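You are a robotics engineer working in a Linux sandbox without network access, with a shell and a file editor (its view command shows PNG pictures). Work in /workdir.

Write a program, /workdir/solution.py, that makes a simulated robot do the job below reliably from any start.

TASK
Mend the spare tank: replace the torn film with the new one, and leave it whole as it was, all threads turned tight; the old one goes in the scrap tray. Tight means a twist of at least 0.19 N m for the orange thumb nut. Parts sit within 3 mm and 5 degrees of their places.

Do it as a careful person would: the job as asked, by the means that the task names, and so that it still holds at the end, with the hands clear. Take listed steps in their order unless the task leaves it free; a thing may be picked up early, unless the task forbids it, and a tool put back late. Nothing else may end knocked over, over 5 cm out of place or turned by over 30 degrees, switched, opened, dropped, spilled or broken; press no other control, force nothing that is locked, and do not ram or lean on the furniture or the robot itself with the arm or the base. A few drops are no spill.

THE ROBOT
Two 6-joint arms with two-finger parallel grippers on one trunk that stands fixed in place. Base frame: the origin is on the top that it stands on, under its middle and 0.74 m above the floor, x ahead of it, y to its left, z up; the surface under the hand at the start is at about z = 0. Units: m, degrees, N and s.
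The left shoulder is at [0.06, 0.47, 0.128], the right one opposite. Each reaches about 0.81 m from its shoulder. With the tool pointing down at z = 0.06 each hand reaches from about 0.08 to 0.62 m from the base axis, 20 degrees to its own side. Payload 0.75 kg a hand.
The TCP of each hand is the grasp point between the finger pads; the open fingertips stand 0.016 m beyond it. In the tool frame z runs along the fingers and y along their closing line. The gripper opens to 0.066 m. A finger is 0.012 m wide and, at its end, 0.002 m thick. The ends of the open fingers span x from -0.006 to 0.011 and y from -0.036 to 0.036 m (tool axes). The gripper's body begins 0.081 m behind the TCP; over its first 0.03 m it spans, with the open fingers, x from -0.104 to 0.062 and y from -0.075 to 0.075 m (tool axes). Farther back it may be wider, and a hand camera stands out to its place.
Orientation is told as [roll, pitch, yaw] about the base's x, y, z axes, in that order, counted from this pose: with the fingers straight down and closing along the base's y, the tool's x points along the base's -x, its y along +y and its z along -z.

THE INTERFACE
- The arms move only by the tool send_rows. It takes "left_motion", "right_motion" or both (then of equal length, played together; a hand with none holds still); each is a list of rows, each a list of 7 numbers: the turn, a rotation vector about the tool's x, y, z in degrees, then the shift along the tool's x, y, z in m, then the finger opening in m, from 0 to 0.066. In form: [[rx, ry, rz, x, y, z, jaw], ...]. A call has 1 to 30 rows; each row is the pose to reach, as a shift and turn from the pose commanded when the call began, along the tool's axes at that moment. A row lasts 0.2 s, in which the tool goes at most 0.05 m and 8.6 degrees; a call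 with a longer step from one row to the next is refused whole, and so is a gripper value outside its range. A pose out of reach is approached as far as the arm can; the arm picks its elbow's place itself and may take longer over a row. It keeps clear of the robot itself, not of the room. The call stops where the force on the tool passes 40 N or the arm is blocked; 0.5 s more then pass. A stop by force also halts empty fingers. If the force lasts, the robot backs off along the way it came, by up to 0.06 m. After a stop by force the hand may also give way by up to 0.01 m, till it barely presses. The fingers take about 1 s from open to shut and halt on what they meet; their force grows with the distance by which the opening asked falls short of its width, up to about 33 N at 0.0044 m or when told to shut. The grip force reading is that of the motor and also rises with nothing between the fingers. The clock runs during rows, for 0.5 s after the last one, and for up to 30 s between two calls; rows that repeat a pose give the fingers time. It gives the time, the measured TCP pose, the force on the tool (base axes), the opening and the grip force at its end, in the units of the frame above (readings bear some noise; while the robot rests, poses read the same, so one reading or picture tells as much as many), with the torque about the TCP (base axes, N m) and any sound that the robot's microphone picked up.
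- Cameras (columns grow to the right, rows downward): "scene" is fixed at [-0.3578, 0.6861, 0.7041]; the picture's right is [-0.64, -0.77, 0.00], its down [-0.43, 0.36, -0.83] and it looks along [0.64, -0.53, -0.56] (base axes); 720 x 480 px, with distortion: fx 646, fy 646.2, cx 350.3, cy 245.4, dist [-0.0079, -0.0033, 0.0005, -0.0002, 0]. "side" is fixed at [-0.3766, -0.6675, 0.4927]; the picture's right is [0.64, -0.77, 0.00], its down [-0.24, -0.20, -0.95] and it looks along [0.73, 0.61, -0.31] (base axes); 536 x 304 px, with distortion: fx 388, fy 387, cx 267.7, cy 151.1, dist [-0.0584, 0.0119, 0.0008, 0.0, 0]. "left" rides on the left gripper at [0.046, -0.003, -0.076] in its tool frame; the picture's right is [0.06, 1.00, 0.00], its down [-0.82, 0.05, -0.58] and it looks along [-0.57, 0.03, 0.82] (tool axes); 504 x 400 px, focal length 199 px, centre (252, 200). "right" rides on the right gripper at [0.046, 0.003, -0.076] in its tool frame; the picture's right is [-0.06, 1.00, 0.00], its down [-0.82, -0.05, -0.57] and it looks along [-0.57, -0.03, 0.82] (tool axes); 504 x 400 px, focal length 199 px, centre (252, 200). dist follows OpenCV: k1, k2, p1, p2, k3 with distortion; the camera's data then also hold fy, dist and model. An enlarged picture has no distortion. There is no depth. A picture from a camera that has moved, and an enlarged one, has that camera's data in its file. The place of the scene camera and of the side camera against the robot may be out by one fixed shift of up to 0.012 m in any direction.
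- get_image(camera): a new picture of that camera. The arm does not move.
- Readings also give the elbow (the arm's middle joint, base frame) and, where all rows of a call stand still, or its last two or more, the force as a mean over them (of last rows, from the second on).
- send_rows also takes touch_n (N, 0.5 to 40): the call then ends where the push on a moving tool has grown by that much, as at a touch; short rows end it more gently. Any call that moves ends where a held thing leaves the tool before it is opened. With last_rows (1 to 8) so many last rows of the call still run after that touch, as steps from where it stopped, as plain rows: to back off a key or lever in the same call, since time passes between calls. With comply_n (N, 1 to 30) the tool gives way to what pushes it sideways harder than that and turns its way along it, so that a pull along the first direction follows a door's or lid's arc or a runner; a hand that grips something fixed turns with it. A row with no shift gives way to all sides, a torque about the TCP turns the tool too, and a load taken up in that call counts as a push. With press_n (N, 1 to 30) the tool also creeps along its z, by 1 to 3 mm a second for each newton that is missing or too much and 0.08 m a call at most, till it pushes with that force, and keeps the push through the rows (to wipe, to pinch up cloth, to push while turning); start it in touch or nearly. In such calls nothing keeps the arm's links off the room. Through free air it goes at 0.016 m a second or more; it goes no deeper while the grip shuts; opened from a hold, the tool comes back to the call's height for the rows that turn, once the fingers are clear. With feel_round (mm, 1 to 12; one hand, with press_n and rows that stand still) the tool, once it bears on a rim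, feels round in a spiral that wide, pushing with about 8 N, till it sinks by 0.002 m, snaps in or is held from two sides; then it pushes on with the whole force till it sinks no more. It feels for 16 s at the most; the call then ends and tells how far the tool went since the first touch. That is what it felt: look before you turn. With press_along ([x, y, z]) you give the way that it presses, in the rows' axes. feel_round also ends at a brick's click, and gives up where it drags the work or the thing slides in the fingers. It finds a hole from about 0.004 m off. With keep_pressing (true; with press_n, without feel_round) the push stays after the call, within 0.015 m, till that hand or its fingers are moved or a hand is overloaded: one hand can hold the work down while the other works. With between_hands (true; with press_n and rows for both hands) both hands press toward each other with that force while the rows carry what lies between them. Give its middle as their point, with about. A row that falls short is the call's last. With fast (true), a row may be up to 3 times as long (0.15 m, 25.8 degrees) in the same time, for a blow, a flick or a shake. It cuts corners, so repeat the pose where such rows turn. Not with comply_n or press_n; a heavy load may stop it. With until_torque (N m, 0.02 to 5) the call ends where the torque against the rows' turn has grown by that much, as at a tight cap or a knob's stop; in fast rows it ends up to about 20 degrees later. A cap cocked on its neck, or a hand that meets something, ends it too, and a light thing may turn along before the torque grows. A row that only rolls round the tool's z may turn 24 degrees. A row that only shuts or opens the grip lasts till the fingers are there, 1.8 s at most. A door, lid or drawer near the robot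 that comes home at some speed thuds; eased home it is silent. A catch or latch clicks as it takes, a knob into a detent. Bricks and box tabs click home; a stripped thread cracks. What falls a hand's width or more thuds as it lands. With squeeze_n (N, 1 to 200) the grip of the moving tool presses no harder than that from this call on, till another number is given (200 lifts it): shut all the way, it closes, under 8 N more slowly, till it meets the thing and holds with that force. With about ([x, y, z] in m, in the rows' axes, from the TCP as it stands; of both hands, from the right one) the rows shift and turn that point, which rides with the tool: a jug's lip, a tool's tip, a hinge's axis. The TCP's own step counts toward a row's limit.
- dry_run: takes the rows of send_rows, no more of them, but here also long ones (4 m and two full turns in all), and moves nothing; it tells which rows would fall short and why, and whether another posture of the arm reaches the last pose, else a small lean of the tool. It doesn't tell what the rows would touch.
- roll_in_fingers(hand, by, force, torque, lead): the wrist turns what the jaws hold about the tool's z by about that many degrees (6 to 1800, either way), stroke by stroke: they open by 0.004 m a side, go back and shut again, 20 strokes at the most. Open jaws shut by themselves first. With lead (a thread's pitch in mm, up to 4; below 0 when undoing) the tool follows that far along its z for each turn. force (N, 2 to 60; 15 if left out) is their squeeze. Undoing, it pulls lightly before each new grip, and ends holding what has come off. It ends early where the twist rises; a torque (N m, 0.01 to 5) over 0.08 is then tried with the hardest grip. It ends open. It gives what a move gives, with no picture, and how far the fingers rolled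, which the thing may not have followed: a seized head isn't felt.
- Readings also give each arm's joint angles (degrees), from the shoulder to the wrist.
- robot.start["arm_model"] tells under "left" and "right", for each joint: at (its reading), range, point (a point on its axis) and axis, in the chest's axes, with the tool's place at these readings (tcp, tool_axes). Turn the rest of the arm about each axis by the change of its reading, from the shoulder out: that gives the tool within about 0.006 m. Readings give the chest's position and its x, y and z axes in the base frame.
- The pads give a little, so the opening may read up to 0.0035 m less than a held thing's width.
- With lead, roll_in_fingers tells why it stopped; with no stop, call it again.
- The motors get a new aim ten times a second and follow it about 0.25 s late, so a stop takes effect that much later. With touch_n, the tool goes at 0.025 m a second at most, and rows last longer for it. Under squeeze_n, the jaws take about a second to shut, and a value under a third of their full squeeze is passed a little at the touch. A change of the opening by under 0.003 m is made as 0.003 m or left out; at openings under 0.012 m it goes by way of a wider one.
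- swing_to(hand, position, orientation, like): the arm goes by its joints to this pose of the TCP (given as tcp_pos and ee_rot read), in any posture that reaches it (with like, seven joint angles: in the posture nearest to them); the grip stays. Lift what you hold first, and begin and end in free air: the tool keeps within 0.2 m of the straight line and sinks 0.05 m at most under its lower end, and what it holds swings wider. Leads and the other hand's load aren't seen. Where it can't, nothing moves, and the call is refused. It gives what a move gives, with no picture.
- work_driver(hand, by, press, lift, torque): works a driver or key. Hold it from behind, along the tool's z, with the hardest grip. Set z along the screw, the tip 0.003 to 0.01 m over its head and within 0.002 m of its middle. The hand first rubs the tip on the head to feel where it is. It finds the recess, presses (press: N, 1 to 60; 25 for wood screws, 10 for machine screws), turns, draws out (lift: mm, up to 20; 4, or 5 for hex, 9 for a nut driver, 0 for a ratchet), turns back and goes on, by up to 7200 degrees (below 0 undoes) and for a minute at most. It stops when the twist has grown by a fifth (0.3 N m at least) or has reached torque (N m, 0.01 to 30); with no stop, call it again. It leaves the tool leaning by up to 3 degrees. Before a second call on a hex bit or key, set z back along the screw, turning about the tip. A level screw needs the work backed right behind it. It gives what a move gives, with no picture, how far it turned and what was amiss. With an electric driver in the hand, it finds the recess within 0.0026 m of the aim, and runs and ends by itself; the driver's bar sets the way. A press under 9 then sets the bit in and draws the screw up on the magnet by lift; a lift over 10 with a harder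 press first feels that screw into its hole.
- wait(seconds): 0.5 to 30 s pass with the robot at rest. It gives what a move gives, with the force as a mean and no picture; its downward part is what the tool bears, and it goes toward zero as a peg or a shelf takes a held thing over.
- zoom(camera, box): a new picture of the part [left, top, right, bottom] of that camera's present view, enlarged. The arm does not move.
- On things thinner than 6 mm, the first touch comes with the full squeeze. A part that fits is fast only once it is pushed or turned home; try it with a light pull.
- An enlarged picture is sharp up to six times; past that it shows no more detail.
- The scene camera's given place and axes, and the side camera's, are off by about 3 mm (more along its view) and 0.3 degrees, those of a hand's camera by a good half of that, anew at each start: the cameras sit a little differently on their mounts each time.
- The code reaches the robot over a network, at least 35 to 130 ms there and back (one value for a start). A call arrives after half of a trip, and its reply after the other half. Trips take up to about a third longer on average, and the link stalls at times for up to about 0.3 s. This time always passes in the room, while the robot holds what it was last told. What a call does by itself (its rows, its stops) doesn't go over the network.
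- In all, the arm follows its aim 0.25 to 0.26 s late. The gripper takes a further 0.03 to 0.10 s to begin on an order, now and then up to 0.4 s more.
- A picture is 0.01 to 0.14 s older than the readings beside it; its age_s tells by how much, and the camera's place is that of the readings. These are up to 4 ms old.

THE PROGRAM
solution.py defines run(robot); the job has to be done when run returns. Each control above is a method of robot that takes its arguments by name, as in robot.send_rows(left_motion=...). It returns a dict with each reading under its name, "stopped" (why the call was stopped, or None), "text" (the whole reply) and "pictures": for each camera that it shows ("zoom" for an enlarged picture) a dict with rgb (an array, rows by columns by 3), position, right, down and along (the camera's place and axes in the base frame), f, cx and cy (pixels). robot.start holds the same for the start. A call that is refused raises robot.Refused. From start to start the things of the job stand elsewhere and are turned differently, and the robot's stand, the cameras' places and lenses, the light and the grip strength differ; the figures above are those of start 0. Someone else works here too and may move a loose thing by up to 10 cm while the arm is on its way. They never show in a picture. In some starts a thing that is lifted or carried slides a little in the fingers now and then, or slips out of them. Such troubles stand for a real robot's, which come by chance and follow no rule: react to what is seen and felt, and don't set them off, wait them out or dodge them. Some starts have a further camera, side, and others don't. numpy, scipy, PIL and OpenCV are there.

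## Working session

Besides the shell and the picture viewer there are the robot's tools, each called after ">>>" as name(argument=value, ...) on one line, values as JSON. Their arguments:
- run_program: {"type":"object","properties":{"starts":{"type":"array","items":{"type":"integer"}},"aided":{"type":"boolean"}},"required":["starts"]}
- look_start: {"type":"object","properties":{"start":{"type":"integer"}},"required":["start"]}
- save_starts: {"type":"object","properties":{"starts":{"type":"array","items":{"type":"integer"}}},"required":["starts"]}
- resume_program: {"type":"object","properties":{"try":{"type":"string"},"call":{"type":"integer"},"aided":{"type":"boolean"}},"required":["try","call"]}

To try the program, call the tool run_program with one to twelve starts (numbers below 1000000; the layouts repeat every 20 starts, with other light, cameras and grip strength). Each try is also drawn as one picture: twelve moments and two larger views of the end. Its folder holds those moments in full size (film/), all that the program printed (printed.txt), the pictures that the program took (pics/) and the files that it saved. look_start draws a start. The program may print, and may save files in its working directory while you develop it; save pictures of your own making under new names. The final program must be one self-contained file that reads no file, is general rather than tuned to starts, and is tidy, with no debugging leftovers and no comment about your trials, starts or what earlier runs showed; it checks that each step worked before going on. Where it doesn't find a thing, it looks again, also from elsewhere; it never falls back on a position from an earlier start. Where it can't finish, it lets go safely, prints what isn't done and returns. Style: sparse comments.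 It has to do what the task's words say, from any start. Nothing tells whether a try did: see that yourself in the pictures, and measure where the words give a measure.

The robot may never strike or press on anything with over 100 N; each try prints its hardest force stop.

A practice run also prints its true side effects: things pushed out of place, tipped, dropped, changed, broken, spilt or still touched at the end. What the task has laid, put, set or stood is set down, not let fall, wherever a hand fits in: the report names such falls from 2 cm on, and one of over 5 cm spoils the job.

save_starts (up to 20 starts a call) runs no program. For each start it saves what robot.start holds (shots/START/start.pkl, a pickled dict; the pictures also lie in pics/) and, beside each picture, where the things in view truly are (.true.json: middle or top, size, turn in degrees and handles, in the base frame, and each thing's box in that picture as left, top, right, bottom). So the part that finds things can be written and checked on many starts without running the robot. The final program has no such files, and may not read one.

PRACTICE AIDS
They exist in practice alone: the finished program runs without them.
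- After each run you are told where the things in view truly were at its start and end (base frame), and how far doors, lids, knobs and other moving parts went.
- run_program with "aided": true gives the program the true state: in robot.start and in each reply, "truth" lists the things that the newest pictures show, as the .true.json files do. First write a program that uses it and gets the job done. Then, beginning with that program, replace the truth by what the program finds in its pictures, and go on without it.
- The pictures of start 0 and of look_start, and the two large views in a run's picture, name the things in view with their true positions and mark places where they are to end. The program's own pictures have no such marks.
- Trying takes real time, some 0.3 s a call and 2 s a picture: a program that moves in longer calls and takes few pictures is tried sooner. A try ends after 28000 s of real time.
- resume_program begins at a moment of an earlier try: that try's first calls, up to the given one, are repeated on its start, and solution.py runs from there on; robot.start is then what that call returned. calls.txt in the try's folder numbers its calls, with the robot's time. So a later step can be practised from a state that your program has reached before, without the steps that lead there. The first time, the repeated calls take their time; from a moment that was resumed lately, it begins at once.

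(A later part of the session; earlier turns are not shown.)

```bash
cd /workdir; cat dev/bench.py dev/debug.py; cat dev/exp10.py dev/ks.py dev/lg.sh dev/ev.py
```

```text
# ---------------------------------------------------------------- seeing and getting about

HOVER, EMPTY = 0.092, 0.007
SEATED = (0.7, 0.7, 0.1, 0.05, 0.05, 0.4)
LYING = (4, 4, 0.5, 0.3, 0.3, 3)
STUDS = np.array([(sx * 0.0485, sy * 0.0755, 0.0) for sx, sy in CORNERS])


def hover(T):
    return T @ pose((0, 0, max(0.04, HOVER - T[2, 3]) / T[2, 2]))


def best_fits(view, part, guesses, doubt, reaches, around=()):
    """How well the part's edges fit the picture from each first guess, with its pose there; the best first."""
    found = []
    for T in guesses:
        trial = Part(part.name, part.shape, T, doubt)
        fit = Fit([view], [trial, *around], reaches)
        found.append((fit.count(trial) / max(70, fit.expected[0] + 8), fit.motion(0) @ T))
    return sorted(found, key=SCORE, reverse=True)


def frame_pose(view, part, guesses):
    """The likeness and the pose of a film, the gasket or the rim, which may lie aslant."""
    doubt, reaches = (10, 10, 10, 6, 6, 4), (20, 12, 8, 4, 2, 1)
    best = best_fits(view, part, guesses, doubt, reaches)[0]
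    if best[0] < 0.85:
        leans = [pose(rotation=turn(x=x, y=y)) for x, y in ((-14, 0), (14, 0), (0, -18), (0, 18))]
        best = max(best, *best_fits(view, part, [T @ lean for T in guesses for lean in leans], doubt, reaches), key=SCORE)
        nudged = [best[1] @ flat(x, y) for x, y in product((0, -0.012, 0.012), repeat=2)]
        best = max(best, *best_fits(view, part, nudged, doubt, reaches[2:]), key=SCORE)
    return best


def register(view, arm, parts, standing, fixed):
    """Fit the parts to a hand's picture, after a search for the standing ones; if these are fixed, the hand is off."""
    firsts = [{}]
    if standing:
        distance, doubt = norm(view.eye - standing[0].T[:3, 3]), np.sqrt(np.diag(arm.cov + standing[0].cov))
        span = min(0.045, 2.5 * np.hypot(doubt[:2].max() / 1000, np.radians(doubt[3:5].max()) * distance))
        if span > 0.004:
            motion = search(view, parts, standing, span, max(0.002, span / 12), np.arange(-3, 4) * min(3.0, doubt[5]))
            firsts.append({arm if fixed else standing[0]: motion})
    reaches = (6, 4, 2, 1, 1) if firsts[1:] or arm.held else (3, 2, 1, 1)
    fit = max((Fit([view], parts, reaches, arm, first) for first in firsts), key=Fit.count)
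    if arm.held and fit.share(arm.held) < 0.55:
        fit = max(fit, Fit([view], parts, (20, 12) + reaches, arm), key=Fit.count)
    if standing and not fixed and fit.share(*standing) < 0.7:
        found = fit.motion(parts.index(standing[0]))
        nudged = [{standing[0]: pose(turn(z=angle) @ (0.004, 0, 0)) @ found} for angle in range(0, 360, 60)]
        fit = max(fit, *(Fit([view], parts, (3, 2, 1, 1), arm, first) for first in nudged), key=Fit.count)
    return fit


class Failure(Exception):
    """A step could not be done."""


class Bench:
    """The things and where they are; the stops that hold the tank are the landmark for all cameras."""

    def __init__(self, robot):
        self.arms = [Arm(robot, 'left'), Arm(robot, 'right')]
        self.cameras = [Camera(robot, name) for name in ('scene', 'side') if name in robot.start['pictures']]
        self.room, self.ready = Room(), []
        self.stops = Part('stops', STOPS, np.eye(4))
        self.plate = Part('plate', PLATE, np.eye(4), (0.5, 0.5, 0.02, 0.02, 0.02, 0.3))
        self.old = Part('torn film', OLD_FILM, flat(0, 0, 0.008), SEATED)
        self.gasket = Part('gasket', GASKET, flat(0, 0, 0.012), SEATED)
        self.rim = Part('rim', RIM, flat(0, 0, 0.015), SEATED)
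        self.nuts = [Part('nut', NUT, flat(x, y, 0.035), (0.5, 0.5, 0.2, 0.1, 0.1, 0.1)) for x, y, _ in STUDS]
        self.new, self.tray = Part('new film', NEW_FILM, np.eye(4)), Part('tray', TRAY, np.eye(4))
        self.tank = [self.stops, self.plate, self.old, self.gasket, self.rim, *self.nuts]
        self.table, self.loose = Part('table', GROUND, np.eye(4)), []

    def nearest(self, T):
        return min(self.arms, key=lambda arm: norm(T[:2, 3] - arm.chain.points[0, :2]))

    def check(self, arm, stopped):
        if arm.held and arm.opening < EMPTY:
            raise Failure(f'the {arm.held.name} slipped out of the fingers')
        if stopped:
            raise Failure(f'the {arm.side} arm was stopped: {stopped}')

    def rise(self, arm):
        by = HOVER - arm.T[2, 3]
        if arm.held:
            by = max(by, HOVER - 0.022 - arm.held.lowest())
        if by > 0.01:
            self.check(arm, arm.move(raised(arm.T, by), step=0.015))

    def travel(self, arm, goal, jaw=None):
        self.rise(arm)
        way = self.room.route(arm, goal)
        if not way:
            raise Failure(f'the {arm.side} arm has no clear way')
        for T in way:
            self.check(arm, arm.move(T, jaw))

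    def park(self, arm):
        goal = down(0.2, arm.sign * 0.35, 0.23)
        if arm.miss(goal) > 0.03:
            self.travel(arm, goal)

    def use(self, arm):
        """Clear the other arm away; a hand's first look is at the tank, which shows how far its readings are off."""
        self.park(self.arms[arm is self.arms[0]])
        if arm not in self.ready:
            self.ready.append(arm)
            for height in (0.2, 0.13):
                self.travel(arm, self.stops.T @ down(0.01, arm.sign * 0.07, height), WIDE)
                if not self.sight(arm, *self.tank):
                    raise Failure(f'the {arm.side} hand does not see the tank')
            if not arm.calibrated:
                arm.calibrate()

    def sight(self, arm, *sought, box=None, least=0.33):
        """Look with the hand's camera and fit all that it should see; tells whether the sought things show there."""
        view, standing = arm.look(box), [p for p in sought if p is not arm.held]
        loose = [p for p in self.loose if p in sought or p is arm.held or norm((p.T - sought[0].T)[:3, 3]) < 0.08]
        if arm.held:
            axes = block_diag(arm.T[:3, :3], arm.T[:3, :3])
            arm.held.cov = axes @ np.diag(np.square(GRIPS[arm.held.shape].play)) @ axes.T
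        at_tank = bool(standing) and standing[0] in self.tank
        fit = register(view, arm, self.tank + loose, standing, at_tank)
        # The glossy rim shows some edges wherever it is laid, so it proves nothing.
        marks = [p for p in self.tank if p is not self.rim]
        if fit.share(*marks) < 0.15 and at_tank:
            arm.cov = arm.cov + np.diag([200, 200, 16, 1, 1, 4])
            fit = register(view, arm, self.tank + loose, self.tank, True)
            if fit.share(*marks) < 0.25:
                return False
        elif fit.share(*marks) < 0.15 and fit.count(*self.tank):
            fit = register(view, arm, loose, standing, False)
        seen = fit.count(*sought) >= 20 and fit.share(*sought) > (0.42 if fit.count(*sought) < 100 else least)
        if seen:
            fit.accept()
        return seen

    def lookouts(self, near):
        """Pictures from above the table, the nearest to the given pose first."""
        poses = [down(x, y, 0.29) for x in (0.36, 0.2) for y in (-0.45, -0.2, 0.2, 0.45)]
        poses += [down(0.06, s * 0.24, 0.29, -s * 90) for s in (-1, 1)] + [down(0.44, s * 0.35, 0.27) for s in (-1, 1)]
        for T in sorted(poses, key=lambda T: norm((T - near)[:2, 3])):
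            arm = self.nearest(T)
            if not any(a.held for a in self.arms) and self.room.ease(arm, [T]) > 0.01 and self.room.route(arm, T):
                self.park(self.arms[arm is self.arms[0]])
                self.travel(arm, T, WIDE)
                yield arm.look()

    def survey(self):
        """Find the tank, the leaflet and the bare table."""
        for arm in self.arms:
            x, y, z = arm.T[:3, 3]
            self.check(arm, arm.move(down(min(x, 0.2), y, max(z, 0.25))))
            self.park(arm)
            arm.calibrate()
        views = {camera: [camera.first, camera.look()] for camera in self.cameras}
        fixed = [view for pair in views.values() for view in pair]
        bodies = [(p.shape, p.T) for p in self.tank]
        for view in chain(fixed, self.lookouts(flat(0.25, 0))):
            score, T = spot([view], bodies, [ORANGE, RED, YELLOW], (0.25, 0), (0.3, 0.35), range(-30, 31, 6), 1)[0]
            if score > 0.42:
                break
        else:
            raise Failure('the tank was not found')
        arm = self.nearest(T)
        self.shift(T)
        arm.cov[:2, :2], arm.cov[5, 5] = np.eye(2) * 300, 16
        self.use(arm)
        back = flat(*(arm.raw - arm.T)[:2, 3])
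        self.shift(back)
        arm.correct(back)
        for camera, pair in views.items():
            fit = Fit(pair[:1], self.tank, (8, 4, 3), camera, {camera: search(pair[0], self.tank, self.tank, 0.04, 0.003)})
            if fit.share(*self.tank) > 0.4:
                camera.correct(inv(fit.motion(-1)))
                for view in pair:
                    view.move(camera.motion)
        for view in fixed:
            self.room.add_table(view)
        self.find_leaflet(fixed)

    def shift(self, motion):
        for part in self.tank:
            part.T = motion @ part.T

    def disturb(self):
        """Allow for the play of the tank in its stops and of its layers on the studs."""
        for part in self.tank[1:]:
            part.loosen((0.6, 0.6, 0, 0, 0, 0.4))

    def find_leaflet(self, views):
        more = self.lookouts(self.stops.T @ flat(0.2, 0))
        for _ in range(4):
            score, T = spot(views, [(LEAFLET_FOOT, np.eye(4))], [WHITE], (0.4, 0), (0.25, 0.3), range(-20, 21, 2), 1, True)[0]
            trials = [Part('leaflet', LEAFLET, T @ flat(0, dy) @ LEAFLET_SLOPE, (15, 25, 0.1, 0.1, 0.1, 3))
                      for dy in (0, -0.04, 0.04, -0.08, 0.08)]
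            fit = max((Fit(views, [trial], (25, 12, 6, 3)) for trial in trials), key=lambda fit: fit.matched[0])
            if score > 0.15 and fit.share(*fit.parts) > 0.35:
                leaflet = fit.parts[0]
                leaflet.T = fit.motion(0) @ leaflet.T
                self.room.leaflet = leaflet
                self.room.wall = max(leaflet.T[0, 3] + 0.2, PLAN[0, :, 0][self.room.bare.sum(0) > 25].max(initial=0) + 0.01)
                return
            views = views + list(islice(more, 2))

    def others(self, part):
        return [p for p in self.tank + self.loose if p is not part]

    def candidates(self, view, part, near, within, floors=(0.0,)):
        """Places in the picture that may be the part, the likeliest first: [(likeness, pose), ...]."""
        for thing in (self.room.leaflet, *(arm.held for arm in self.arms)):
            if thing:
                view.hide(thing.shape, thing.T)
        body, colour = [(part.shape, np.eye(4))], COLOURS[part.shape]
        if part.shape is NUT:
            for twin in self.others(part):
                if twin.shape is NUT:
                    view.hide(NUT, twin.T)
            return [(score, T) for score, T in spot([view], body, [colour], near, within, [0]) if score > 0.25]
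        if part is self.tray:
            view.hide(KEEP_CLEAR, self.stops.T)
        found = []
        for floor in floors:
            for score, T in spot([view], body, [colour], near, within, range(-90, 90, 6), 2, colour >= BLACK, floor):
                if score > 0.17:
                    likeness, T = best_fits(view, part, [T], (10, 10, 5, 2, 2, 4), (25, 15, 8, 4, 2))[0]
                    found.append((likeness * min(1, 2 * score), T))
        return sorted(found, key=SCORE, reverse=True)

    def find(self, part):
        """Look for a loose thing, in the fixed cameras and then from above, and make sure of it from close by."""
        known = part in self.loose
        if known and self.confirm(part, part.T):
            return
        at_hand = [camera.look() for camera in self.cameras] + [arm.look() for arm in self.arms]
        tried = []
        for views in chain([at_hand], ([view] for view in self.lookouts(part.T))):
            found = [c for view in views for c in self.candidates(view, part, (0.25, 0), (0.4, 0.68)) if self.room.on_table(c[1])]
            found.sort(key=lambda c: known * norm((c[1] - part.T)[:2, 3]) - c[0])
            for likeness, T in found[:3]:
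                if likeness > 0.2 and sum(norm((T - other)[:2, 3]) < 0.04 for other in tried) < 1 + (likeness > 0.5):
                    tried.append(T)
                    if self.confirm(part, T):
                        self.loose += [part] * (not known)
                        return
        raise Failure(f'the {part.name} was not found')

    def go_over(self, T, height):
        """Bring a hand's camera over a place; gives that arm, or None."""
        arm = next((arm for arm in self.arms if arm.held), self.nearest(T))
        load = arm.held and (arm.held.shape, arm.hold)
        yaws = sorted(yaw_of(T) + np.array([0, 180]), key=lambda yaw: abs(wrap(yaw - tool_yaw(arm.T))))
        for back, yaw, z in product((0.04 if load else 0.012, 0.08), yaws + [yaw + 90 for yaw in yaws], (height, 0.29)):
            goal = down(*T[:2, 3], z, yaw) @ flat(back, 0)
            if self.room.ease(arm, [goal], load) > 0.015:
                self.use(arm)
                if self.room.route(arm, goal):
                    self.travel(arm, goal, None if load else WIDE)
                    return arm
        return None

    def confirm(self, part, T):
        """Look from above for the part near a pose, and take its pose in all six ways from there."""
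        nut, height = part.shape is NUT, 0.27 if part is self.tray else 0.22
        floors = (0.0,) if part is self.tray or part not in self.loose else (0.0, 0.022, 0.045)
        likeness = 0.0
        for _ in range(3):
            arm = self.go_over(T, height)
            if not arm:
                break
            if norm((T - self.stops.T)[:2, 3]) < 0.22:
                self.sight(arm, *self.tank)
            view, before = arm.look(), T
            if not arm.held:
                self.room.add_table(view)
            found = self.candidates(view, part, T[:2, 3], (0.14, 0.14), floors)
            if not found:
                return False
            T = found[0][1]
            if nut and height > 0.2:
                T, height = flat(*self.nut_guesses(view, part, T)[0][:2, 3]), 0.115
                continue
            if nut:
                middle = np.clip(view.project(apply(T, KNOB)), 42, view.size - 43)
                likeness, T = self.nut_pose(arm.look(np.r_[middle - 42, middle + 42]), part, T)
            elif part is self.tray:
                guesses = [T @ flat(x, y) for x, y in product((0, -0.02, 0.02), repeat=2)]
                likeness, T = best_fits(view, part, guesses, (10, 10, 3, 1, 1, 4), (15, 8, 4, 2))[0]
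            else:
                likeness, T = frame_pose(view, part, [T for _, T in found[:2]])
            if likeness > 0.7 or norm((T - before)[:2, 3]) < 0.02:
                break
        if likeness > 0.46:
            part.set(T @ flat(0, 0, 0, 180 * (abs(wrap(yaw_of(T) - yaw_of(part.T))) > 90)), (3, 3, 3, 2, 2, 2))
        return likeness > 0.46

    def nut_guesses(self, view, nut, T):
        """The ways in which a nut can rest on whatever lies in its line of sight."""
        ray = apply(T, KNOB) - view.eye
        bodies = [(p.shape, p.T) for p in self.others(nut) + [self.table]]
        guesses = []
        for tilt, step in ((0, 360), (180, 360), (34, 45), (90, 20)):
            eye = view.eye - apply(nut_resting(tilt), KNOB)
            foot = eye + cast(eye, ray[None], bodies)[0][0] * ray
            guesses += [flat(*foot, yaw) @ nut_resting(tilt) for yaw in range(0, 360, step)]
        return guesses

    def nut_pose(self, view, nut, T):
        """The likeness and the pose of a nut in a close-up."""
        orange = colour_scores(view.smooth)[..., ORANGE]
        pixels, knob = np.indices(orange.shape)[::-1].transpose(1, 2, 0), apply(T, KNOB)
        middle, depth = view.project(knob), view.depth(knob)
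        for _ in range(4):
            weight = orange * (np.linalg.norm(pixels - middle, axis=2) < 0.018 * view.f / depth) + 1e-9
            middle = (pixels * weight[..., None]).sum((0, 1)) / weight.sum()
        guesses = self.nut_guesses(view, nut, pose(view.eye + depth * view.rays(middle) - KNOB))
        found = best_fits(view, nut, guesses, (5, 5, 4, 6, 6, 15), (5, 3, 2))
        around = [Part(p.name, p.shape, p.T) for p in self.others(nut) if norm((p.T - T)[:2, 3]) < 0.13]
        likeness, T = best_fits(view, nut, [T for _, T in found[:5]], (3, 3, 2, 4, 4, 10), (2, 2, 1, 1), around)[0]
        return likeness * all(norm((p.T - T)[:3, 3]) > 0.018 for p in around if p.shape is NUT), T


# ======== development hooks ========
import re, pickle, os, time, traceback, inspect
np.set_printoptions(precision=4, suppress=True, linewidth=170)
_LOG = []
_state = dict(n=0, fits=0, t=0, truth={})
def L(*a):
    with open('log.txt', 'a') as f: print(re.sub(r' +', ' ', ' '.join(map(str, ('[%d %.0fs]' % (_state['n'], _state['t']), *a)))).replace('[ ', '[').replace(', ', ' '), file=f)
def P6(T): return '(%.1f %.1f %.1f|%.1f %.1f %.1f)' % (*(T[:3, 3] * 1000), *Rotation.from_matrix(T[:3, :3] if T[2, 2] > 0 else T[:3, :3] @ DOWN).as_euler('xyz', degrees=True))
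def draw(view, bodies, s=1.5, edges=None):
    im = cv2.resize(np.clip(view.rgb * 1.2, 0, 255).astype(np.uint8)[..., ::-1], None, fx=s, fy=s, interpolation=cv2.INTER_CUBIC)
    cs, _ = cv2.findContours(cv2.resize(view.hidden, None, fx=s, fy=s, interpolation=cv2.INTER_NEAREST), cv2.RETR_LIST, cv2.CHAIN_APPROX_NONE)
    cv2.drawContours(im, cs, -1, (255, 255, 0), 1)
    if not bodies: return im
    P, N, a, b, o = (edges or outline)(view, bodies)
    if len(P) == 0: return im
    px = view.project(P); tol = max(1, .4e-3 * view.f / np.median(view.depth(P))); seen, q = find_edges(view, P, N, a, b, round(2 * tol))
    for p, e, qq in zip(px, seen, q):
        cv2.circle(im, tuple(((p + .5) * s * 16 - 8).astype(int)), 16, (0, 255, 0) if qq > .25 and norm(p - e) < tol else (255, 0, 255), -1, cv2.LINE_AA, 4)
    return im
_Fit = Fit
_FITS = []
_view_init = View.__init__
def _vi(self, picture): _view_init(self, picture); self.call = _state['n']
View.__init__ = _vi
class Fit(_Fit):
    def __init__(self, views, parts, *a, **kw):
        _Fit.__init__(self, views, parts, *a, **kw)
        if 'edges' not in kw and getattr(views[0], 'call', None):
            v = views[0]; names = {id(s): n for n, s in globals().items() if isinstance(s, Shape)}
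            _FITS.append(dict(call=v.call, eye=v.eye, axes=v.axes, hidden=cv2.imencode('.png', v.hidden)[1], parts=[(p.name, names[id(p.shape)], p.T.copy(), p.cov.copy(), h) for p, h in zip(self.parts, self.held)], arm=self.arm and (self.arm.T, self.arm.cov), reaches=a[0], first={self.movers.index(k): M for k, M in (a[2] if len(a) > 2 else {}).items()}, x=self.x, matched=self.matched, expected=self.expected, who=inspect.stack(0)[1].function))
        _state['fits'] += 1
        who = '<'.join(f.function for f in inspect.stack(0)[1:3])
        name = 'f%04d_%03d' % (_state['n'], _state['fits'])
        L('fit', name, who, ' '.join('%s %d/%d' % (p.name[:4], m, e) + (' ' + P6(self.motion(i) @ p.T) if e and (np.abs(self.x[i]).max() > .25 or self.held[i]) else '') for i, (p, m, e) in enumerate(zip(self.parts, self.matched, self.expected)) if e), 'arm', self.x[-1].round(2) if self.arm else '')
        if DRAW and not (who.endswith("nut_pose") and len(a[0]) == 3):
            ims = [draw(v, [(p.shape, self.apparent(i) @ p.T) for i, p in enumerate(self.parts)], edges=kw.get('edges')) for v in views]
            h = max(i.shape[0] for i in ims)
            cv2.imwrite(name + '.jpg', np.hstack([cv2.copyMakeBorder(i, 0, h - i.shape[0], 0, 0, cv2.BORDER_CONSTANT) for i in ims]), [cv2.IMWRITE_JPEG_QUALITY, 85])
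DRAW = False
def _enc(o):
    out = {k: v for k, v in o.items() if k != 'pictures'}
    out['pictures'] = {c: dict(p, rgb=cv2.imencode('.png', p['rgb'])[1]) for c, p in o.get('pictures', {}).items()}
    return out
def _dec(o):
    return dict(o, pictures={c: dict(p, rgb=cv2.imdecode(p['rgb'], 1)) for c, p in o['pictures'].items()})
def _truth(o):
    new = {}
    for t in o.get('truth') or []: new.setdefault(t['name'], []).append(t)
    for n, ts in new.items():
        text = ' '.join('(%.0f %.0f %.0f y%.0f t%.0f)' % (*(np.array(t['centre']) * 1000), t['yaw'], t['tilt']) for t in ts if 'centre' in t)
        if text != _state['truth'].get(n, (0, 0))[1]: L('   TRUTH', n, text)
        _state['truth'][n] = ts, text
class _Spy:
    def __init__(self, robot):
        self._r = robot; self.start = robot.start; self.Refused = robot.Refused; self._old = []
        if RESUME:
            old, start = pickle.load(open('/workdir/runs/%s/log.pkl' % RESUME[0], 'rb'))
            self._old = old[:RESUME[1]]; self.start = _dec(start)
            if len(RESUME) > 2:
                _LOG.extend(self._old); _state['n'] = len(self._old)
                self.start = dict(self.start, **{k: v for k, v in robot.start.items() if k.startswith(('left', 'right', 'truth'))})
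    def __getattr__(self, name):
        def call(**kw):
            global DRAW
            _state['n'] += 1
            DRAW = _state['n'] >= len(self._old) or DRAW_ALL
            if _state['n'] <= len(self._old):
                oname, okw, o = self._old[_state['n'] - 1]
                assert oname == name and ('left_motion' in kw) == ('left_motion' in okw), ('replay diverged', _state['n'], name, oname)
                o = _dec(o); kw = okw
            else:
                try: o = getattr(self._r, name)(**kw)
                except self._r.Refused as e:
                    L('REFUSED', name, str(e)[:300], kw); raise
            _state['t'] = o.get('time_s', _state['t'])
            _LOG.append((name, kw, _enc(o)))
            if name not in ('get_image', 'zoom'):
                side = kw.get('hand') or ('left' if 'left_motion' in kw else 'right')
                extra = [l for l in o['text'].split('\n') if not l.startswith(('left', 'right', 'chest', 'time_s'))]
                opts = {k: v for k, v in kw.items() if not k.endswith('_motion') and k != 'hand'}
                if side + '_tcp_pos' in o:
                    L(name[:4], side[0], len(kw.get(side + '_motion', [])), opts or '', (np.array(o[side + '_tcp_pos']) * 1000).round(1), o[side + '_ee_rot'], 'F', o[side + '_ft_force'], 'Tz', o[side + '_wrist_torque'][2], 'op %.1f' % (o[side + '_opening'] * 1000), o[side + '_grip_force'], (o["stopped"] or "")[8:17].replace("in ", "STOP "), " | ".join(e[:200] for e in extra if not e.startswith("stopped")), (o["stopped"] or "").split(": ")[-1][:0 if "as was asked" in (o["stopped"] or "") else 90], '<'.join([f.function for f in inspect.stack(0)[2:7] if f.function not in ('follow', 'move')][:2]))
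                else: L(name, o['text'][:300])
            _truth(o)
            return o
        return call
def truth(name): return _state['truth'][name][0]
_run = run
def run(robot):
    spy = _Spy(robot)
    _truth(spy.start)
    t0 = time.time(); __import__("warnings").simplefilter("ignore")
    try: _run(spy)
    except Exception:
        L(traceback.format_exc()); print(traceback.format_exc().strip().split('\n')[-1][:200])
    finally:
        L('real time %.0f, cpu %.0f' % (time.time() - t0, time.process_time()))
        pickle.dump((_LOG, _enc(spy.start)), open('log.pkl', 'wb')); pickle.dump(_FITS, open('fits.pkl', 'wb'))
DRAW_ALL = False


# nut drop drill
_set_down = Hands.set_down
_drill = dict(left=0, rng=None)
def _dropping(self, arm, base, goal):
    rng = _drill['rng']
    if _drill['left'] and inspect.stack(0)[1].function == 'carry':
        _drill['left'] -= 1
        for _ in range(200):
            p = self.stops.T[:3, 3] + (rng.uniform(-0.13, 0.1), arm.sign * rng.uniform(0, 0.22), 0)
            lean = rng.choice([0, 0, 40, 55]) * rng.choice([-1, 1])
            T = down(p[0], p[1], rng.uniform(0.09, 0.13), tool_yaw(arm.T) + rng.uniform(-40, 40)) @ pose(rotation=turn(y=lean))
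            if self.room.ease(arm, [T]) > 0.03 and apply(T, BODY)[:, 2].min() > 0.07: break
        self.travel(arm, T)
        L('DROP', P6(T))
        arm.grip(0.04); arm.grip(0.0)
        if abs(lean) > 0:
            part, arm.held = arm.held, None
            arm.move(down(*T[:3, 3], tool_yaw(T))); arm.held = part; arm.read(dict(zip([arm.side + k for k in ('_tcp_pos', '_ee_rot', '_joint angles', '_opening', '_wrist_torque')], [_LOG[-1][2][arm.side + k] for k in ('_tcp_pos', '_ee_rot', '_joint angles', '_opening', '_wrist_torque')])))
        self.check(arm, None)
    return _set_down(self, arm, base, goal)
Hands.set_down = _dropping
def _steps(self):
    _drill['rng'] = rng = np.random.default_rng(int(abs(self.arms[0].raw[0, 3]) * 1e6))
    k = int(rng.integers(4)); nut = self.nuts[k]
    def off():
        _drill['left'] = 4
        self.bring(nut, self.table, None, self.set_down, [self.nearest(self.plate.T @ flat(*STUDS[k]))])
    def on():
        self.bring(nut, self.plate, flat(*STUDS[k][:2], NUT_FREE), self.screw_on, [self.nearest(self.plate.T @ flat(*STUDS[k]))])
    return [('prepare', self.prepare), ('off', off), ('on', on), ('clear', self.clear)]
Job.steps = _steps
import sys,re,glob
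# key lines of a run, with the truth of things that are not at their first place
for d in sorted(glob.glob('/workdir/runs/%s*'%sys.argv[1])):
    print('==',d[-11:]); last=None; lo,hi=(int(sys.argv[2]),int(sys.argv[3])) if len(sys.argv)>3 else (0,1e9); pend=None; cur='nut'; best=[]
    def flush():
        global best
        if best:
            n,t=max(best); print('   ',t,'of',len(best))
        best=[]
    for l in open(d+'/log.txt'):
        m=re.match(r'\[(\d+) (\d+)s\] +(.*)',l)
        if not m or not lo<=int(m[1])<=hi: continue
        n,t=m[1],m[3]
        if t.startswith('TRUTH'):
            if 'nut' in t:
                ps=[p for p in re.findall(r'\((\S+) (\S+) (\S+) y(\S+) t(\S+)\)',t) if not(p[2] in('42','43') and p[4]=='0')]
                if ps and cur=='nut': pend='nut '+' '.join('(%s %s %s y%s t%s)'%p for p in ps)
            elif cur in t: pend=t[6:]
            continue
        if t.startswith('CARRY'): cur=t.split()[1]
        f=re.match(r'fit f\d+_(\d+) best_fits?<(?:confirm|nut_pose) (\S+) (\d+)/(\d+) ?(.*) arm',t)
        if f: best.append((int(f[3])/(int(f[4])+8),'%s confirm f%s %s %s/%s %s'%(n,f[1],f[2],f[3],f[4],f[5]))); continue
        flush()
        if re.match('DROP|DRAG|TROUBLE|RELAY|CARRY|STEP|GAVE',t):
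            print(n,re.sub(r'(\.\d\d)\d+(e-\d+)?',r'\1',t)[:200],'| true',pend)
#!/bin/bash
# lg.sh run from to [width]
awk -F'[][ ]' -v a=$2 -v b=$3 '/^\[/ && $2>=a && $2<=b' /workdir/runs/$1*/log.txt | sed -e "s/{'touch_n': \([0-9]*\)}/t\1/; s/{'until_torque': \([0-9.]*\)}/u\1/; s/orange thumb //; s/fit f[0-9]*_/f/; s/-0\.0\([ |)]\)/0\1/g; s/ 0\.0\([ |)]\)/ 0\1/g" | cut -c1-${4:-230}
import sys,pickle,glob,re,numpy as np
# lists slips and things moved while no hand held anything
for run in sys.argv[1:]:
  for d in sorted(glob.glob('/workdir/runs/%s*'%run)):
    log,start=pickle.load(open(d+'/log.pkl','rb')); last={}; op={'left':1,'right':1}; jaw=dict(op); quiet=0
    who={int(m[1]):m[2] for m in re.finditer(r'^\[(\d+) \d+s\] send .* (\S+)$',open(d+'/log.txt').read(),re.M)}
    for n,(name,kw,o) in enumerate([(0,{},start)]+log):
        for s in op:
            if s+'_motion' in kw:
                j=kw[s+'_motion'][-1][6]
                if j==0 and jaw[s]==0 and op[s]>0.008 and o[s+'_opening']<0.006: print(d[-11:],n,'SLIP',s,'w%.0f'%(op[s]*1000),(np.array(o[s+'_tcp_pos'])*1000).round(),who.get(n),'|',(o['stopped'] or '')[:110])
                jaw[s]=j
            op[s]=o.get(s+'_opening',op[s])
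        now={}
        for t in o.get('truth') or []:
            if 'centre' in t: now.setdefault(t['name'],[]).append(np.r_[np.array(t['centre'])*1000,t['yaw'],t['tilt']])
        hands=[np.array(o[s+'_tcp_pos'])*1000 for s in op if s+'_tcp_pos' in o] or hands
        quiet=0 if min(jaw.values())==0 else quiet+1
            for p in v:
                old=last.get(k,[])
                if old and quiet>3 and min(np.linalg.norm(p[:3]-q[:3]) for q in old)>12 and (len(old)>=4 or 'nut' not in k): print(d[-11:],n,'MOVED',k,p.round(),'nearest old',min(old,key=lambda q:np.linalg.norm(p[:3]-q[:3])).round(),who.get(n))
            last[k]=(v+[q for q in last.get(k,[]) if min(np.linalg.norm(p[:3]-q[:3]) for p in v)>12])[:40] if 'nut' in k else v
```

```bash
cd /workdir; ls runs | tail -30; python3 dev/ks.py 023_start104; python3 dev/ks.py 023_start76; python3 dev/ks.py 023_start77; python3 dev/ks.py 023_start106
```

```text
021_start74
021_start75
021_start76
021_start77
021_start78
021_start79
021_start92
022_start100
022_start101
022_start102
022_start103
022_start105
022_start93
022_start94
022_start95
022_start96
022_start97
022_start98
022_start99
023_start104
023_start106
023_start107
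023_start108
023_start110
023_start111
023_start74
023_start75
023_start76
023_start77
023_start92
== 23_start104
0 STEP prepare | true None
    18 confirm f022 tray 193/199  of 9
29 STEP off | true None
29 CARRY nut right 0.26 (87.9 -71.1 54.0|0.0 0.0 0.0) | true None
57 DROP (93.1 -197.6 111.2|0.0 40.0 -50.9) | true nut (91 -178 109 y179 t41)
60 TROUBLE the nut slipped out of the fingers | true nut (15 -91 14 y-152 t90)
    68 confirm f085 nut 54/61 (8.1 -90.8 12.7|-5.0 89.8 -66.9) of 33
68 RELAY right 0.37 (8.1 -90.8 12.7|-5.0 89.8 -66.9) (14.4 -102.7 23.2|0.0 -18.5 118.1) to (-24.0 -116.0 3.4|-0.0 34.3 45.0) (-24.7 -116.7 20.4|0.0 37.0 -135.0) 34.32 | true nut (15 -91 14 y-152 t90)
    108 confirm f125 nut 27/62 (241.1 -250.9 12.7|-15.2 89.9 -101.5) of 33
    126 confirm f158 nut 17/93 (519.7 -882.9 11.9|-0.6 -88.3 -78.9) of 33
135 TROUBLE the nut was not found | true nut (-13 -113 8 y-61 t0)
    159 confirm f190 nut 23/48 (242.9 -269.3 13.5|-2.2 87.2 90.4) of 33
    174 confirm f236 nut 40/75 (-30.1 -813.9 13.5|-2.7 87.1 86.9) of 33
    177 confirm f272 nut 23/62 (-79.2 -808.0 13.9|-0.2 -88.4 121.7) of 33
    189 confirm f296 nut 10/42 (528.5 -882.9 13.4|3.9 -90.0 -119.8) of 33
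198 GAVE UP Traceback (most recent call last): | true nut (-13 -113 8 y-61 t0)
== 023_start76
0 STEP prepare | true None
    18 confirm f023 tray 197/204  of 9
29 STEP off | true None
29 CARRY nut right 0.20 (133.1 -24.2 54.0|-0.0 0.0 30.0) | true None
53 DROP (178.8 -144.8 98.0|0.0 -40.0 -10.8) | true nut (198 -140 88 y-105 t40)
56 TROUBLE the nut slipped out of the fingers | true nut (195 -140 14 y-107 t34)
    64 confirm f084 nut 70/75 (191.0 -148.8 6.9|-0.1 32.7 178.0) new 1/101 of 33
64 RELAY right 1.59 (191.0 -148.8 6.9|0.1 -32.7 -2.0) (179.0 -148.5 24.1|0.0 37.0 178.2) to (92.0 -120.0 0.0|-0.0 -0.0 -0.2) (91.2 -120.0 21.0|0.0 4.3 -180.0) 0.0 | true nut (195 -140 14 y-107 t34)
89 CARRY nut right -0.04 (91.8 -118.5 19.0|-0.0 -0.0 -0.2) | true nut (95 -110 8 y-105 t0)
103 DROP (185.1 -113.1 112.7|-0.0 -40.0 -28.1) | true nut (196 -109 99 y-130 t40)
106 TROUBLE the nut slipped out of the fingers | true nut (207 -112 11 y-178 t4)
    114 confirm f141 nut 76/77 (199.6 -120.3 3.6|-0.6 -4.6 0.0) new 50/97 of 33
114 CARRY nut right 0.73 (198.1 -120.1 22.5|0.6 4.6 -180.0) | true nut (207 -112 11 y-178 t4)
126 DROP (210.0 -76.7 125.2|0.0 0.0 162.9) | true nut (218 -68 115 y164 t2)
128 TROUBLE the nut slipped out of the fingers | true nut (296 -61 8 y-100 t180)
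    136 confirm f183 nut 78/81  of 33
136 RELAY right 0.58 (287.0 -69.8 14.1|-0.0 0.5 -0.0) (287.1 -76.4 19.2|0.0 -37.0 92.0) to (85.1 -126.7 16.9|-74.0 -1.8 134.0) (83.0 -129.0 24.7|0.0 37.0 -135.0) 105.99 | true nut (296 -61 8 y-100 t180)
    167 confirm f228 nut 44/79 (79.7 -126.2 13.4|-1.7 -85.8 49.0) of 33
167 RELAY left 0.01 (79.7 -126.2 13.4|1.7 85.8 -131.0) (88.9 -116.3 23.1|0.0 18.5 47.3) to (80.4 -123.6 4.4|0.1 -38.7 44.8) (80.7 -123.3 21.0|0.0 -37.0 -135.0) 38.73 | true nut (94 -112 13 y136 t90)
    207 confirm f275 nut 78/79  of 33
207 CARRY nut right -0.02 (76.3 -122.1 19.5|0.2 -0.9 -30.0) | true nut (85 -113 8 y28 t0)
218 DROP (152.8 -30.2 112.8|0.0 0.0 -13.9) | true nut (163 -23 102 y44 t1)
220 TROUBLE the nut slipped out of the fingers | true nut (-356 -24 -681 y14 t47)
    252 confirm f317 nut 10/63 (595.0 -843.0 13.7|-0.4 89.2 -113.3) of 33
    264 confirm f351 nut 29/60  of 33
    267 confirm f381 nut 26/53 (-69.0 -720.4 14.1|-1.5 -88.4 -33.9) of 33
287 GAVE UP Traceback (most recent call last): | true nut (-581 665 -726 y-98 t90)
== 023_start77
0 STEP prepare | true None
    18 confirm f022 tray 188/196  of 9
29 STEP off | true None
29 CARRY nut right 0.18 (343.6 -8.5 54.0|-0.0 -0.0 30.0) | true None
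58 DROP (248.9 -66.6 116.2|0.0 0.0 -59.1) | true nut (246 -74 105 y-127 t0)
60 TROUBLE the nut slipped out of the fingers | true nut (245 -74 8 y-133 t0)
    68 confirm f085 nut 79/81  of 33
68 CARRY nut right -0.03 (250.7 -67.4 19.6|-0.1 0.8 150.0) | true nut (245 -74 8 y-133 t0)
78 DROP (187.8 8.8 123.5|0.0 0.0 147.7) | true nut (183 -1 113 y-135 t1)
80 TROUBLE the nut slipped out of the fingers | true nut (142 -35 8 y37 t180)
    90 confirm f127 nut 78/81  of 33
90 RELAY right 0.00 (147.1 -28.6 14.3|0.1 -0.5 0.0) (151.3 -33.8 19.4|0.0 -37.0 128.5) to (109.2 -86.9 16.9|-70.1 -36.9 123.2) (107.0 -89.0 24.7|0.0 37.0 -135.0) 105.77 | true nut (142 -35 8 y37 t180)
    120 confirm f167 nut 57/84 (105.1 -84.0 15.2|-38.7 89.9 4.2) of 33
120 RELAY left 1.86 (105.1 -84.0 15.2|-38.7 89.9 4.2) (117.3 -72.7 24.0|0.0 -37.0 -137.0) to (85.9 -134.1 1.6|-0.0 15.9 -135.1) (88.7 -131.3 20.0|-0.0 37.0 45.0) 15.89 | true nut (105 -85 14 y133 t90)
    154 confirm f206 nut 78/79 (89.6 -135.9 1.7|-0.6 -0.9 -0.0) of 33
154 CARRY nut right -0.03 (89.3 -135.6 20.7|-0.1 -1.1 -30.1) | true nut (82 -143 8 y-61 t0)
167 DROP (229.2 -49.2 98.2|0.0 40.0 -64.8) | true nut (216 -47 87 y-102 t41)
170 TROUBLE the nut slipped out of the fingers | true nut (-1607 -2739 -726 y53 t90)
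    188 confirm f242 nut 9/46 (540.3 -754.0 13.3|-2.0 89.9 -120.8) of 33
    191 confirm f274 nut 14/53 (597.3 -748.5 13.3|-5.7 -90.0 -138.2) of 33
    198 confirm f308 nut 14/81 (472.4 -757.4 12.5|0.6 89.6 -116.0) of 33
    201 confirm f323 nut 13/96 (450.3 -687.9 4.2|-0.1 35.1 90.3) of 33
    206 confirm f380 nut 20/61  of 33
    209 confirm f413 nut 16/49 (557.0 -740.8 13.4|3.8 89.7 -126.8) of 33
    216 confirm f448 nut 19/93 (668.2 -847.4 11.5|-0.1 -89.0 -80.9) of 33
    221 confirm f457 nut 17/83 (678.0 -866.0 2.5|0.3 34.3 179.3) of 33
    232 confirm f512 nut 24/62  of 33
    246 confirm f534 nut 14/62 (-74.3 -694.4 13.4|-1.2 -89.2 146.4) of 33
    249 confirm f566 nut 18/90 (-76.7 -757.0 13.0|1.5 -89.8 121.9) of 33
    254 confirm f611 nut 18/94 (393.3 -752.7 13.7|2.3 88.8 -68.9) of 33
    257 confirm f641 nut 30/60 (259.9 -727.0 13.0|-2.5 88.8 -70.5) of 33
    262 confirm f678 nut 20/91 (670.2 -875.5 11.8|-0.7 87.8 94.8) of 33
    269 confirm f710 nut 17/91  of 33
278 GAVE UP Traceback (most recent call last): | true nut (-2464 -3794 -732 y-117 t0)
== 23_start106
0 STEP prepare | true None
    42 confirm f039 tray 149/156  of 9
49 STEP off | true None
49 CARRY nut right 0.59 (89.5 -14.2 54.0|-0.0 0.0 -30.0) | true None
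97 DROP (26.5 -116.9 108.6|-0.0 55.0 -40.9) | true nut (18 -109 102 y-167 t56)
100 TROUBLE the nut slipped out of the fingers | true nut (-38 -64 8 y-80 t180)
    110 confirm f095 nut 73/81  of 33
110 RELAY right 0.49 (-40.8 -63.4 15.9|0.6 -0.1 -180.0) (-44.9 -68.8 20.9|0.0 -37.0 52.7) to (-125.6 -128.1 16.8|70.9 -35.6 -78.2) (-128.6 -128.0 24.7|-0.0 37.0 180.0) 105.44 | true nut (-38 -64 8 y-80 t180)
117 TROUBLE the nut is not where it was | true nut (-120 -12 8 y-82 t180)
    127 confirm f150 nut 79/79 (-119.8 -10.0 13.4|-0.7 0.2 1.9) of 33
127 RELAY right 4.13 (-119.8 -10.0 13.4|0.7 -0.2 -178.1) (-124.2 -15.1 14.9|0.0 37.0 -131.7) to (-170.4 -87.9 16.8|69.2 -41.5 104.5) (-170.8 -88.0 23.7|-0.0 -37.0 180.0) 105.41 | true nut (-120 -12 8 y-82 t180)
    161 confirm f192 nut 87/94 (-171.0 -84.1 14.6|-4.6 -89.0 -174.1) of 33
161 RELAY right 0.13 (-171.0 -84.1 14.8|-0.6 -89.2 -178.2) (-187.6 -84.5 23.4|0.0 -37.0 1.2) to (-174.0 -90.0 1.7|-0.0 16.8 45.0) (-176.7 -92.7 20.1|0.0 37.0 -135.0) 16.78 | true nut (-179 -87 14 y-88 t90)
    188 confirm f230 nut 68/80 (-174.6 -87.6 3.1|0.0 1.4 0.0) of 33
188 CARRY nut right -0.03 (-174.1 -87.6 22.1|-0.0 -1.4 -180.0) | true nut (-172 -94 8 y-172 t0)
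200 DROP (121.1 42.2 124.6|0.0 0.0 158.4) | true nut (120 40 109 y166 t1)
202 TROUBLE the nut slipped out of the fingers | true nut (120 40 18 y172 t0)
    212 confirm f272 nut 63/81 torn 0/31 gask 2/48 rim 58/122 of 33
212 CARRY nut right 0.47 (118.0 40.5 28.9|0.8 -0.5 -0.0) | true nut (120 40 18 y172 t0)
232 DROP (73.2 59.2 126.0|0.0 0.0 -18.8) | true nut (76 56 117 y152 t0)
234 TROUBLE the nut slipped out of the fingers | true nut (0 131 8 y35 t180)
    244 confirm f316 nut 76/79  of 33
244 RELAY left 0.00 (-2.6 130.2 15.0|0.5 0.2 -180.0) (-9.1 131.0 20.1|0.0 -37.0 -8.3) to (-18.8 182.7 17.0|-25.9 -71.9 -17.4) (-21.0 185.0 24.7|0.0 37.0 135.0) 106.25 | true nut (0 131 8 y35 t180)
    273 confirm f365 nut 26/83 (-28.1 183.6 13.1|-0.1 88.0 -60.0) of 33
    284 confirm f402 nut 30/84 (-28.4 183.6 12.7|1.0 88.8 -58.0) of 33
    291 confirm f439 nut 29/85 (-28.5 183.2 12.8|0.2 87.8 -59.6) of 33
    328 confirm f457 nut 16/88 (362.0 -694.5 13.0|7.6 -89.9 45.4) of 33
334 TROUBLE the nut was not found | true nut (-22 175 13 y-140 t90)
    342 confirm f510 nut 60/83  of 33
342 RELAY left 9.84 (-29.2 181.1 13.2|-1.9 -89.3 -47.9) (-20.5 170.8 23.5|0.0 -18.5 130.2) to (-180.0 173.8 3.6|-0.0 35.2 -90.0) (-180.0 174.6 20.5|0.0 37.0 90.0) 35.18 | true nut (-22 175 13 y-140 t90)
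    366 confirm f548 nut 72/81  of 33
366 RELAY left 0.00 (-187.3 176.8 1.6|-0.2 0.5 -180.0) (-187.5 176.7 20.6|0.1 0.5 -150.0) to (-188.0 16.0 0.0|0.0 -0.0 -180.0) (-188.0 16.0 19.0|0.0 -0.0 -150.0) 0.0 | true nut (-186 175 8 y-106 t0)
387 CARRY nut right -0.00 (-188.0 16.4 19.0|-0.0 0.0 -150.0) | true nut (-187 17 8 y-105 t0)
405 DROP (187.4 -143.3 111.4|0.0 -40.0 -171.0) | true nut (184 -142 99 y-117 t41)
408 TROUBLE the nut slipped out of the fingers | true nut (184 -142 99 y-117 t41)
    415 confirm f598 nut 59/59 new 48/85 of 33
415 DRAG right 0.0 (53.7 -178.4 31.5|0.0 0.0 0.0) (-26.8 -22.5 0.0|0.0 0.0 0.0) | true nut (184 -142 99 y-117 t41)
    435 confirm f635 nut 59/59 (53.8 -176.2 15.4|-0.4 0.0 0.9) new 0/82 of 33
435 DRAG right 0.0 (53.8 -176.3 31.4|0.0 0.0 0.0) (32.9 12.0 0.0|0.0 0.0 0.0) | true nut (56 -179 10 y57 t180)
    454 confirm f672 nut 59/59 new 0/101 of 33
454 RELAY right 0.80 (77.5 -158.7 16.1|0.3 -0.0 0.0) (83.5 -155.7 21.2|0.0 -37.0 -153.3) to (-125.6 -152.0 16.9|57.7 -59.2 -61.3) (-128.7 -152.0 24.7|-0.0 37.0 -180.0) 105.87 | true nut (80 -160 10 y58 t180)
    484 confirm f715 nut 82/97 (-130.7 -152.6 18.1|1.0 89.8 -0.7) of 33
484 RELAY right 5.38 (-130.7 -152.6 18.1|1.0 89.8 -0.7) (-114.1 -153.1 26.9|0.0 37.0 -1.7) to (-133.9 -153.9 1.6|0.0 15.8 45.0) (-136.7 -156.7 20.0|0.0 -37.0 45.0) 15.81 | true nut (-116 -153 14 y89 t90)
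    509 confirm f756 nut 75/82 (-133.1 -153.0 5.9|-0.9 0.1 6.0) of 33
509 CARRY nut right -0.04 (-133.1 -152.7 24.9|0.1 0.9 96.0) | true nut (-123 -152 8 y-161 t0)
530 TROUBLE something is in the way of the nut | true nut (204 -116 8 y-166 t1)
    547 confirm f803 nut 53/76 (177.3 -293.5 5.5|0.3 28.4 -0.4) of 33
547 RELAY right 2.93 (177.3 -293.5 5.5|0.3 28.4 -0.4) (182.0 -293.6 25.3|0.0 0.0 179.0) to (180.0 -296.0 0.0|-0.0 0.0 -44.5) (176.3 -292.3 19.7|0.0 28.4 135.0) 1.20 | true nut (195 -300 8 y-165 t0)
    572 confirm f839 nut 76/81 (186.6 -302.2 4.8|0.1 0.8 -4.3) of 33
572 CARRY nut right -0.01 (186.8 -302.3 23.8|0.1 0.8 -4.3) | true nut (199 -310 8 y151 t0)
600 STEP on | true nut (188 -303 8 y156 t0)
600 CARRY nut right 0.24 (179.2 -296.4 19.1|-0.0 0.0 -30.0) | true nut (188 -303 8 y156 t0)
767 STEP clear | true nut (91 -16 44 y-94 t0)
```

```bash
cd /workdir; dev/lg.sh 023_start104 84 112 200; cat dev/fm.py
```

```text
[84 181s] send r 11 t5 [-25.9 -105.1 13.4] [2.6 40.8 -130.0] F [0.5 2.5 2.0] Tz 0.01 op 25.2 32.9 STOP row 8 lower<set_down
[84 181s] TRUTH nut (92 86 42 y-90 t0) (-9 -106 10 y-59 t32) (189 86 42 y-90 t0) (188 -65 42 y-90 t0)
[85 182s] send r 6 t5 [-25. -105.4 13.3] [2.6 40.8 -130.4] F [-0.4 -1.5 -0.1] Tz 0.03 op 25.2 33.4 STOP row 3 lower<set_down
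[85 182s] TRUTH nut (92 86 42 y-90 t0) (-8 -107 10 y-59 t32) (189 86 42 y-90 t0) (188 -65 42 y-90 t0)
[86 183s] send r 2 [-25. -105.4 13.3] [2.6 40.8 -130.4] F [-0.1 -0.5 0.9] Tz 0.01 op 40.3 0 grip<release
[86 183s] TRUTH nut (92 86 42 y-90 t0) (-13 -113 8 y-61 t0) (189 86 42 y-90 t0) (188 -65 42 y-90 t0)
[87 185s] send r 6 [-27.3 -103.7 53. ] [1.5 41.0 -130.9] F [0.6 0.5 -1.8] Tz 0.01 op 40.3 0.2 release<set_down
[88 187s] send r 5 [-28. -102.9 87.2] [1.6 41.0 -130.8] F [0.8 0.3 -1.2] Tz 0.01 op 40.3 0 rise<travel
[89 189s] send r 9 [-17.4 -96.5 213.4] [1.4 3.2 -131.7] F [-0.2 -3.1 -0.8] Tz -0.05 op 66.1 0.1 travel<go_over
[90 189s] f095 <genexpr><register stop 37/37 arm [0.17 0.52 0.05 0.2 -0.17 -1.12]
[90 189s] f096 <genexpr><register stop 37/37 arm [0.18 0.52 0.05 0.2 -0.17 -1.12]
[96 194s] send r 11 [-5.8 -106.8 215.6] [-1.6 3.3 -178.2] F [-1.6 1.8 0.2] Tz 0.05 op 66.1 0 travel<go_over
[97 194s] f097 <genexpr><register stop 84/91 plat 8/8 gask 57/69 rim 137/170 nut 69/74 arm [-0.3 1.5 -0.52 -0.06 0.06 -0.49]
[97 194s] f098 <genexpr><register stop 84/91 plat 7/7 gask 57/69 rim 137/170 nut 69/74 arm [-0.29 1.47 -0.54 -0.05 0.07 -0.5 ]
[99 196s] send r 3 [-6.6 -101. 211.8] [-1.2 3.2 -178.7] F [0.8 -2.1 -1.6] Tz 0.02 op 66.1 0 travel<go_over
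[100 196s] f099 <genexpr><register stop 83/92 plat 3/3 gask 52/69 rim 143/168 nut 63/74 arm [-0.09 -0.12 0.08 -0.01 0.02 0.02]
[100 196s] f100 <genexpr><register stop 83/92 plat 3/3 gask 52/69 rim 143/168 nut 63/74 arm [-0.09 -0.12 0.07 -0. 0.02 0.02]
[102 201s] send r 19 [61.4 -225.4 284.6] [-3.4 -1.0 91.6] F [-0.5 1.9 0.2] Tz 0.02 op 66.1 0.1 travel<lookouts
[104 206s] send r 19 [264.4 -255.4 208.6] [2.4 2.1 -178.9] F [-1.2 -1.7 -0.7] Tz -0.07 op 66.1 0.1 travel<go_over
[106 208s] send r 6 [264.1 -249.6 107.7] [2.0 2.9 -178.6] F [0.8 1.1 1.6] Tz 0.03 op 66.1 0 travel<go_over
[108 208s] f101 best_fits<nut_pose nut 9/81 (243.1 -262.0 -0.1|-0.5 0.2 0) arm 
[108 208s] f102 best_fits<nut_pose nut 8/82 (241.2 -262.2 14.9|-0.5 0.6 0) arm 
[108 208s] f103 best_fits<nut_pose nut 9/80 (237.7 -262.1 3.1|-0.4 33.7 0.9) arm 
[108 208s] f104 best_fits<nut_pose nut 6/79 (240.2 -268.1 3.0|0.1 34.0 44.7) arm 
[108 208s] f105 best_fits<nut_pose nut 7/91 (244.4 -270.6 3.3|0.0 33.2 89.9) arm 
[108 208s] f106 best_fits<nut_pose nut 5/91 (247.6 -268.0 3.5|-0.2 33.5 135.8) arm 
[108 208s] f107 best_fits<nut_pose nut 6/91 (250.1 -262.6 3.2|0.7 33.5 177.9) arm 
[108 208s] f108 best_fits<nut_pose nut 7/90 (247.1 -261.4 3.3|-0.4 33.9 -133.7) arm 
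[108 208s] f109 best_fits<nut_pose nut 8/90 (244.5 -259.2 3.5|0.0 35.2 -90.1) arm 
[108 208s] f110 best_fits<nut_pose nut 11/79 (241.0 -261.6 3.2|0.8 34.8 -47.2) arm 
[108 208s] f111 best_fits<nut_pose nut 12/92 (233.5 -264.0 13.2|-0.8 -88.2 -3.9) arm 
[108 208s] f112 best_fits<nut_pose nut 9/91 (236.1 -269.6 12.9|-0.4 -89.3 16.7) arm 
[108 208s] f113 best_fits<nut_pose nut 5/90 (235.4 -270.8 13.6|0 88.6 34.5) arm 
[108 208s] f114 best_fits<nut_pose nut 7/81 (239.4 -272.5 13.1|-3.3 -89.3 60.7) arm 
[108 208s] f115 best_fits<nut_pose nut 25/62 (243.1 -270.5 13.2|6.6 87.9 98.7) arm 
[108 208s] f116 best_fits<nut_pose nut 26/62 (244.5 -270.6 13.5|-2.8 88.4 89.7) arm 
[108 208s] f117 best_fits<nut_pose nut 4/69 (250.0 -273.2 13.0|-1.8 89.7 115.8) arm 
[108 208s] f118 best_fits<nut_pose nut 7/86 (251.4 -269.8 13.3|-1.0 89.7 138.8) arm 
[108 208s] f119 best_fits<nut_pose nut 12/87 (254.7 -268.0 13.0|0.5 89.8 165.0) arm 
[108 208s] f120 best_fits<nut_pose nut 10/89 (253.8 -264.5 13.4|-1.2 89.1 177.8) arm 
[108 208s] f121 best_fits<nut_pose nut 3/87 (253.2 -260.5 13.4|0.5 -89.8 -160.9) arm 
[108 208s] f122 best_fits<nut_pose nut 7/86 (252.7 -257.9 13.1|0 -89.7 -138.1) arm 
[108 208s] f123 best_fits<nut_pose nut 8/65 (250.1 -255.5 13.2|4.4 89.1 -111.0) arm 
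[108 208s] f124 best_fits<nut_pose nut 7/63 (246.5 -253.9 13.3|2.7 -89.1 -107.2) arm 
[108 208s] f125 best_fits<nut_pose nut 27/62 (241.1 -250.9 12.7|-15.2 89.9 -101.5) arm 
[108 208s] f126 best_fits<nut_pose nut 12/81 (239.6 -255.5 13.2|-1.7 89.4 -68.0) arm 
[108 208s] f127 best_fits<nut_pose nut 7/84 (236.2 -258.3 13.4|-0.3 -89.7 -42.3) arm 
[108 208s] f128 best_fits<nut_pose nut 18/91 (235.5 -260.8 13.0|-0.8 -89.1 -16.6) arm 
[108 208s] f129 best_fits<nut_pose nut 25/63 (241.6 -250.5 12.5|-0.7 -89.2 -87.6) arm 
[108 208s] f130 best_fits<nut_pose nut 25/62 (244.4 -270.5 13.5|-2.1 87.9 89.9) arm 
[108 208s] f131 best_fits<nut_pose nut 25/62 arm 
[108 208s] f132 best_fits<nut_pose nut 20/90 arm 
[108 208s] f133 best_fits<nut_pose nut 8/81 (238.8 -255.8 13.2|-1.2 89.3 -67.9) arm 
[109 216s] send r 30 [213.8 -193.5 268. ] [-1.8 -2.8 17.2] F [0.0 -2.1 -1.1] Tz 0.05 op 66.1 0 travel<lookouts
[110 217s] send r 5 [208.4 -188.6 284.3] [-0.9 -3.4 1.4] F [-1.0 -1.1 -1.7] Tz 0.04 op 66.1 0 travel<lookouts
[112 220s] send r 8 [212.3 -341.4 227.5] [-1.4 -3.3 1.3] F [1.2 0.6 1.3] Tz -0.03 op 66.1 0 travel<park
import sys,glob,cv2,numpy as np
# fm.py run:fit ... -> /tmp/a.jpg
ims=[]
for a in sys.argv[1:]:
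    if ':' in a: run,a=a.split(':')
    f=glob.glob('/workdir/runs/%s*/f*_%03d.jpg'%(run,int(a)))[0]; im=cv2.imread(f); k=min(600/im.shape[1],476/im.shape[0])
    im=cv2.resize(im,None,fx=k,fy=k,interpolation=cv2.INTER_AREA); im=cv2.copyMakeBorder(im,0,476-im.shape[0],0,600-im.shape[1],0)
    cv2.putText(im,run[-2:]+':'+a,(5,468),0,.7,(0,255,255),2); ims.append(im)
n=min(3,len(ims)); ims+=[ims[0]*0]*(-len(ims)%n)
cv2.imwrite('/tmp/a.jpg',np.vstack([np.hstack(ims[k:k+n]) for k in range(0,len(ims),n)]))
```

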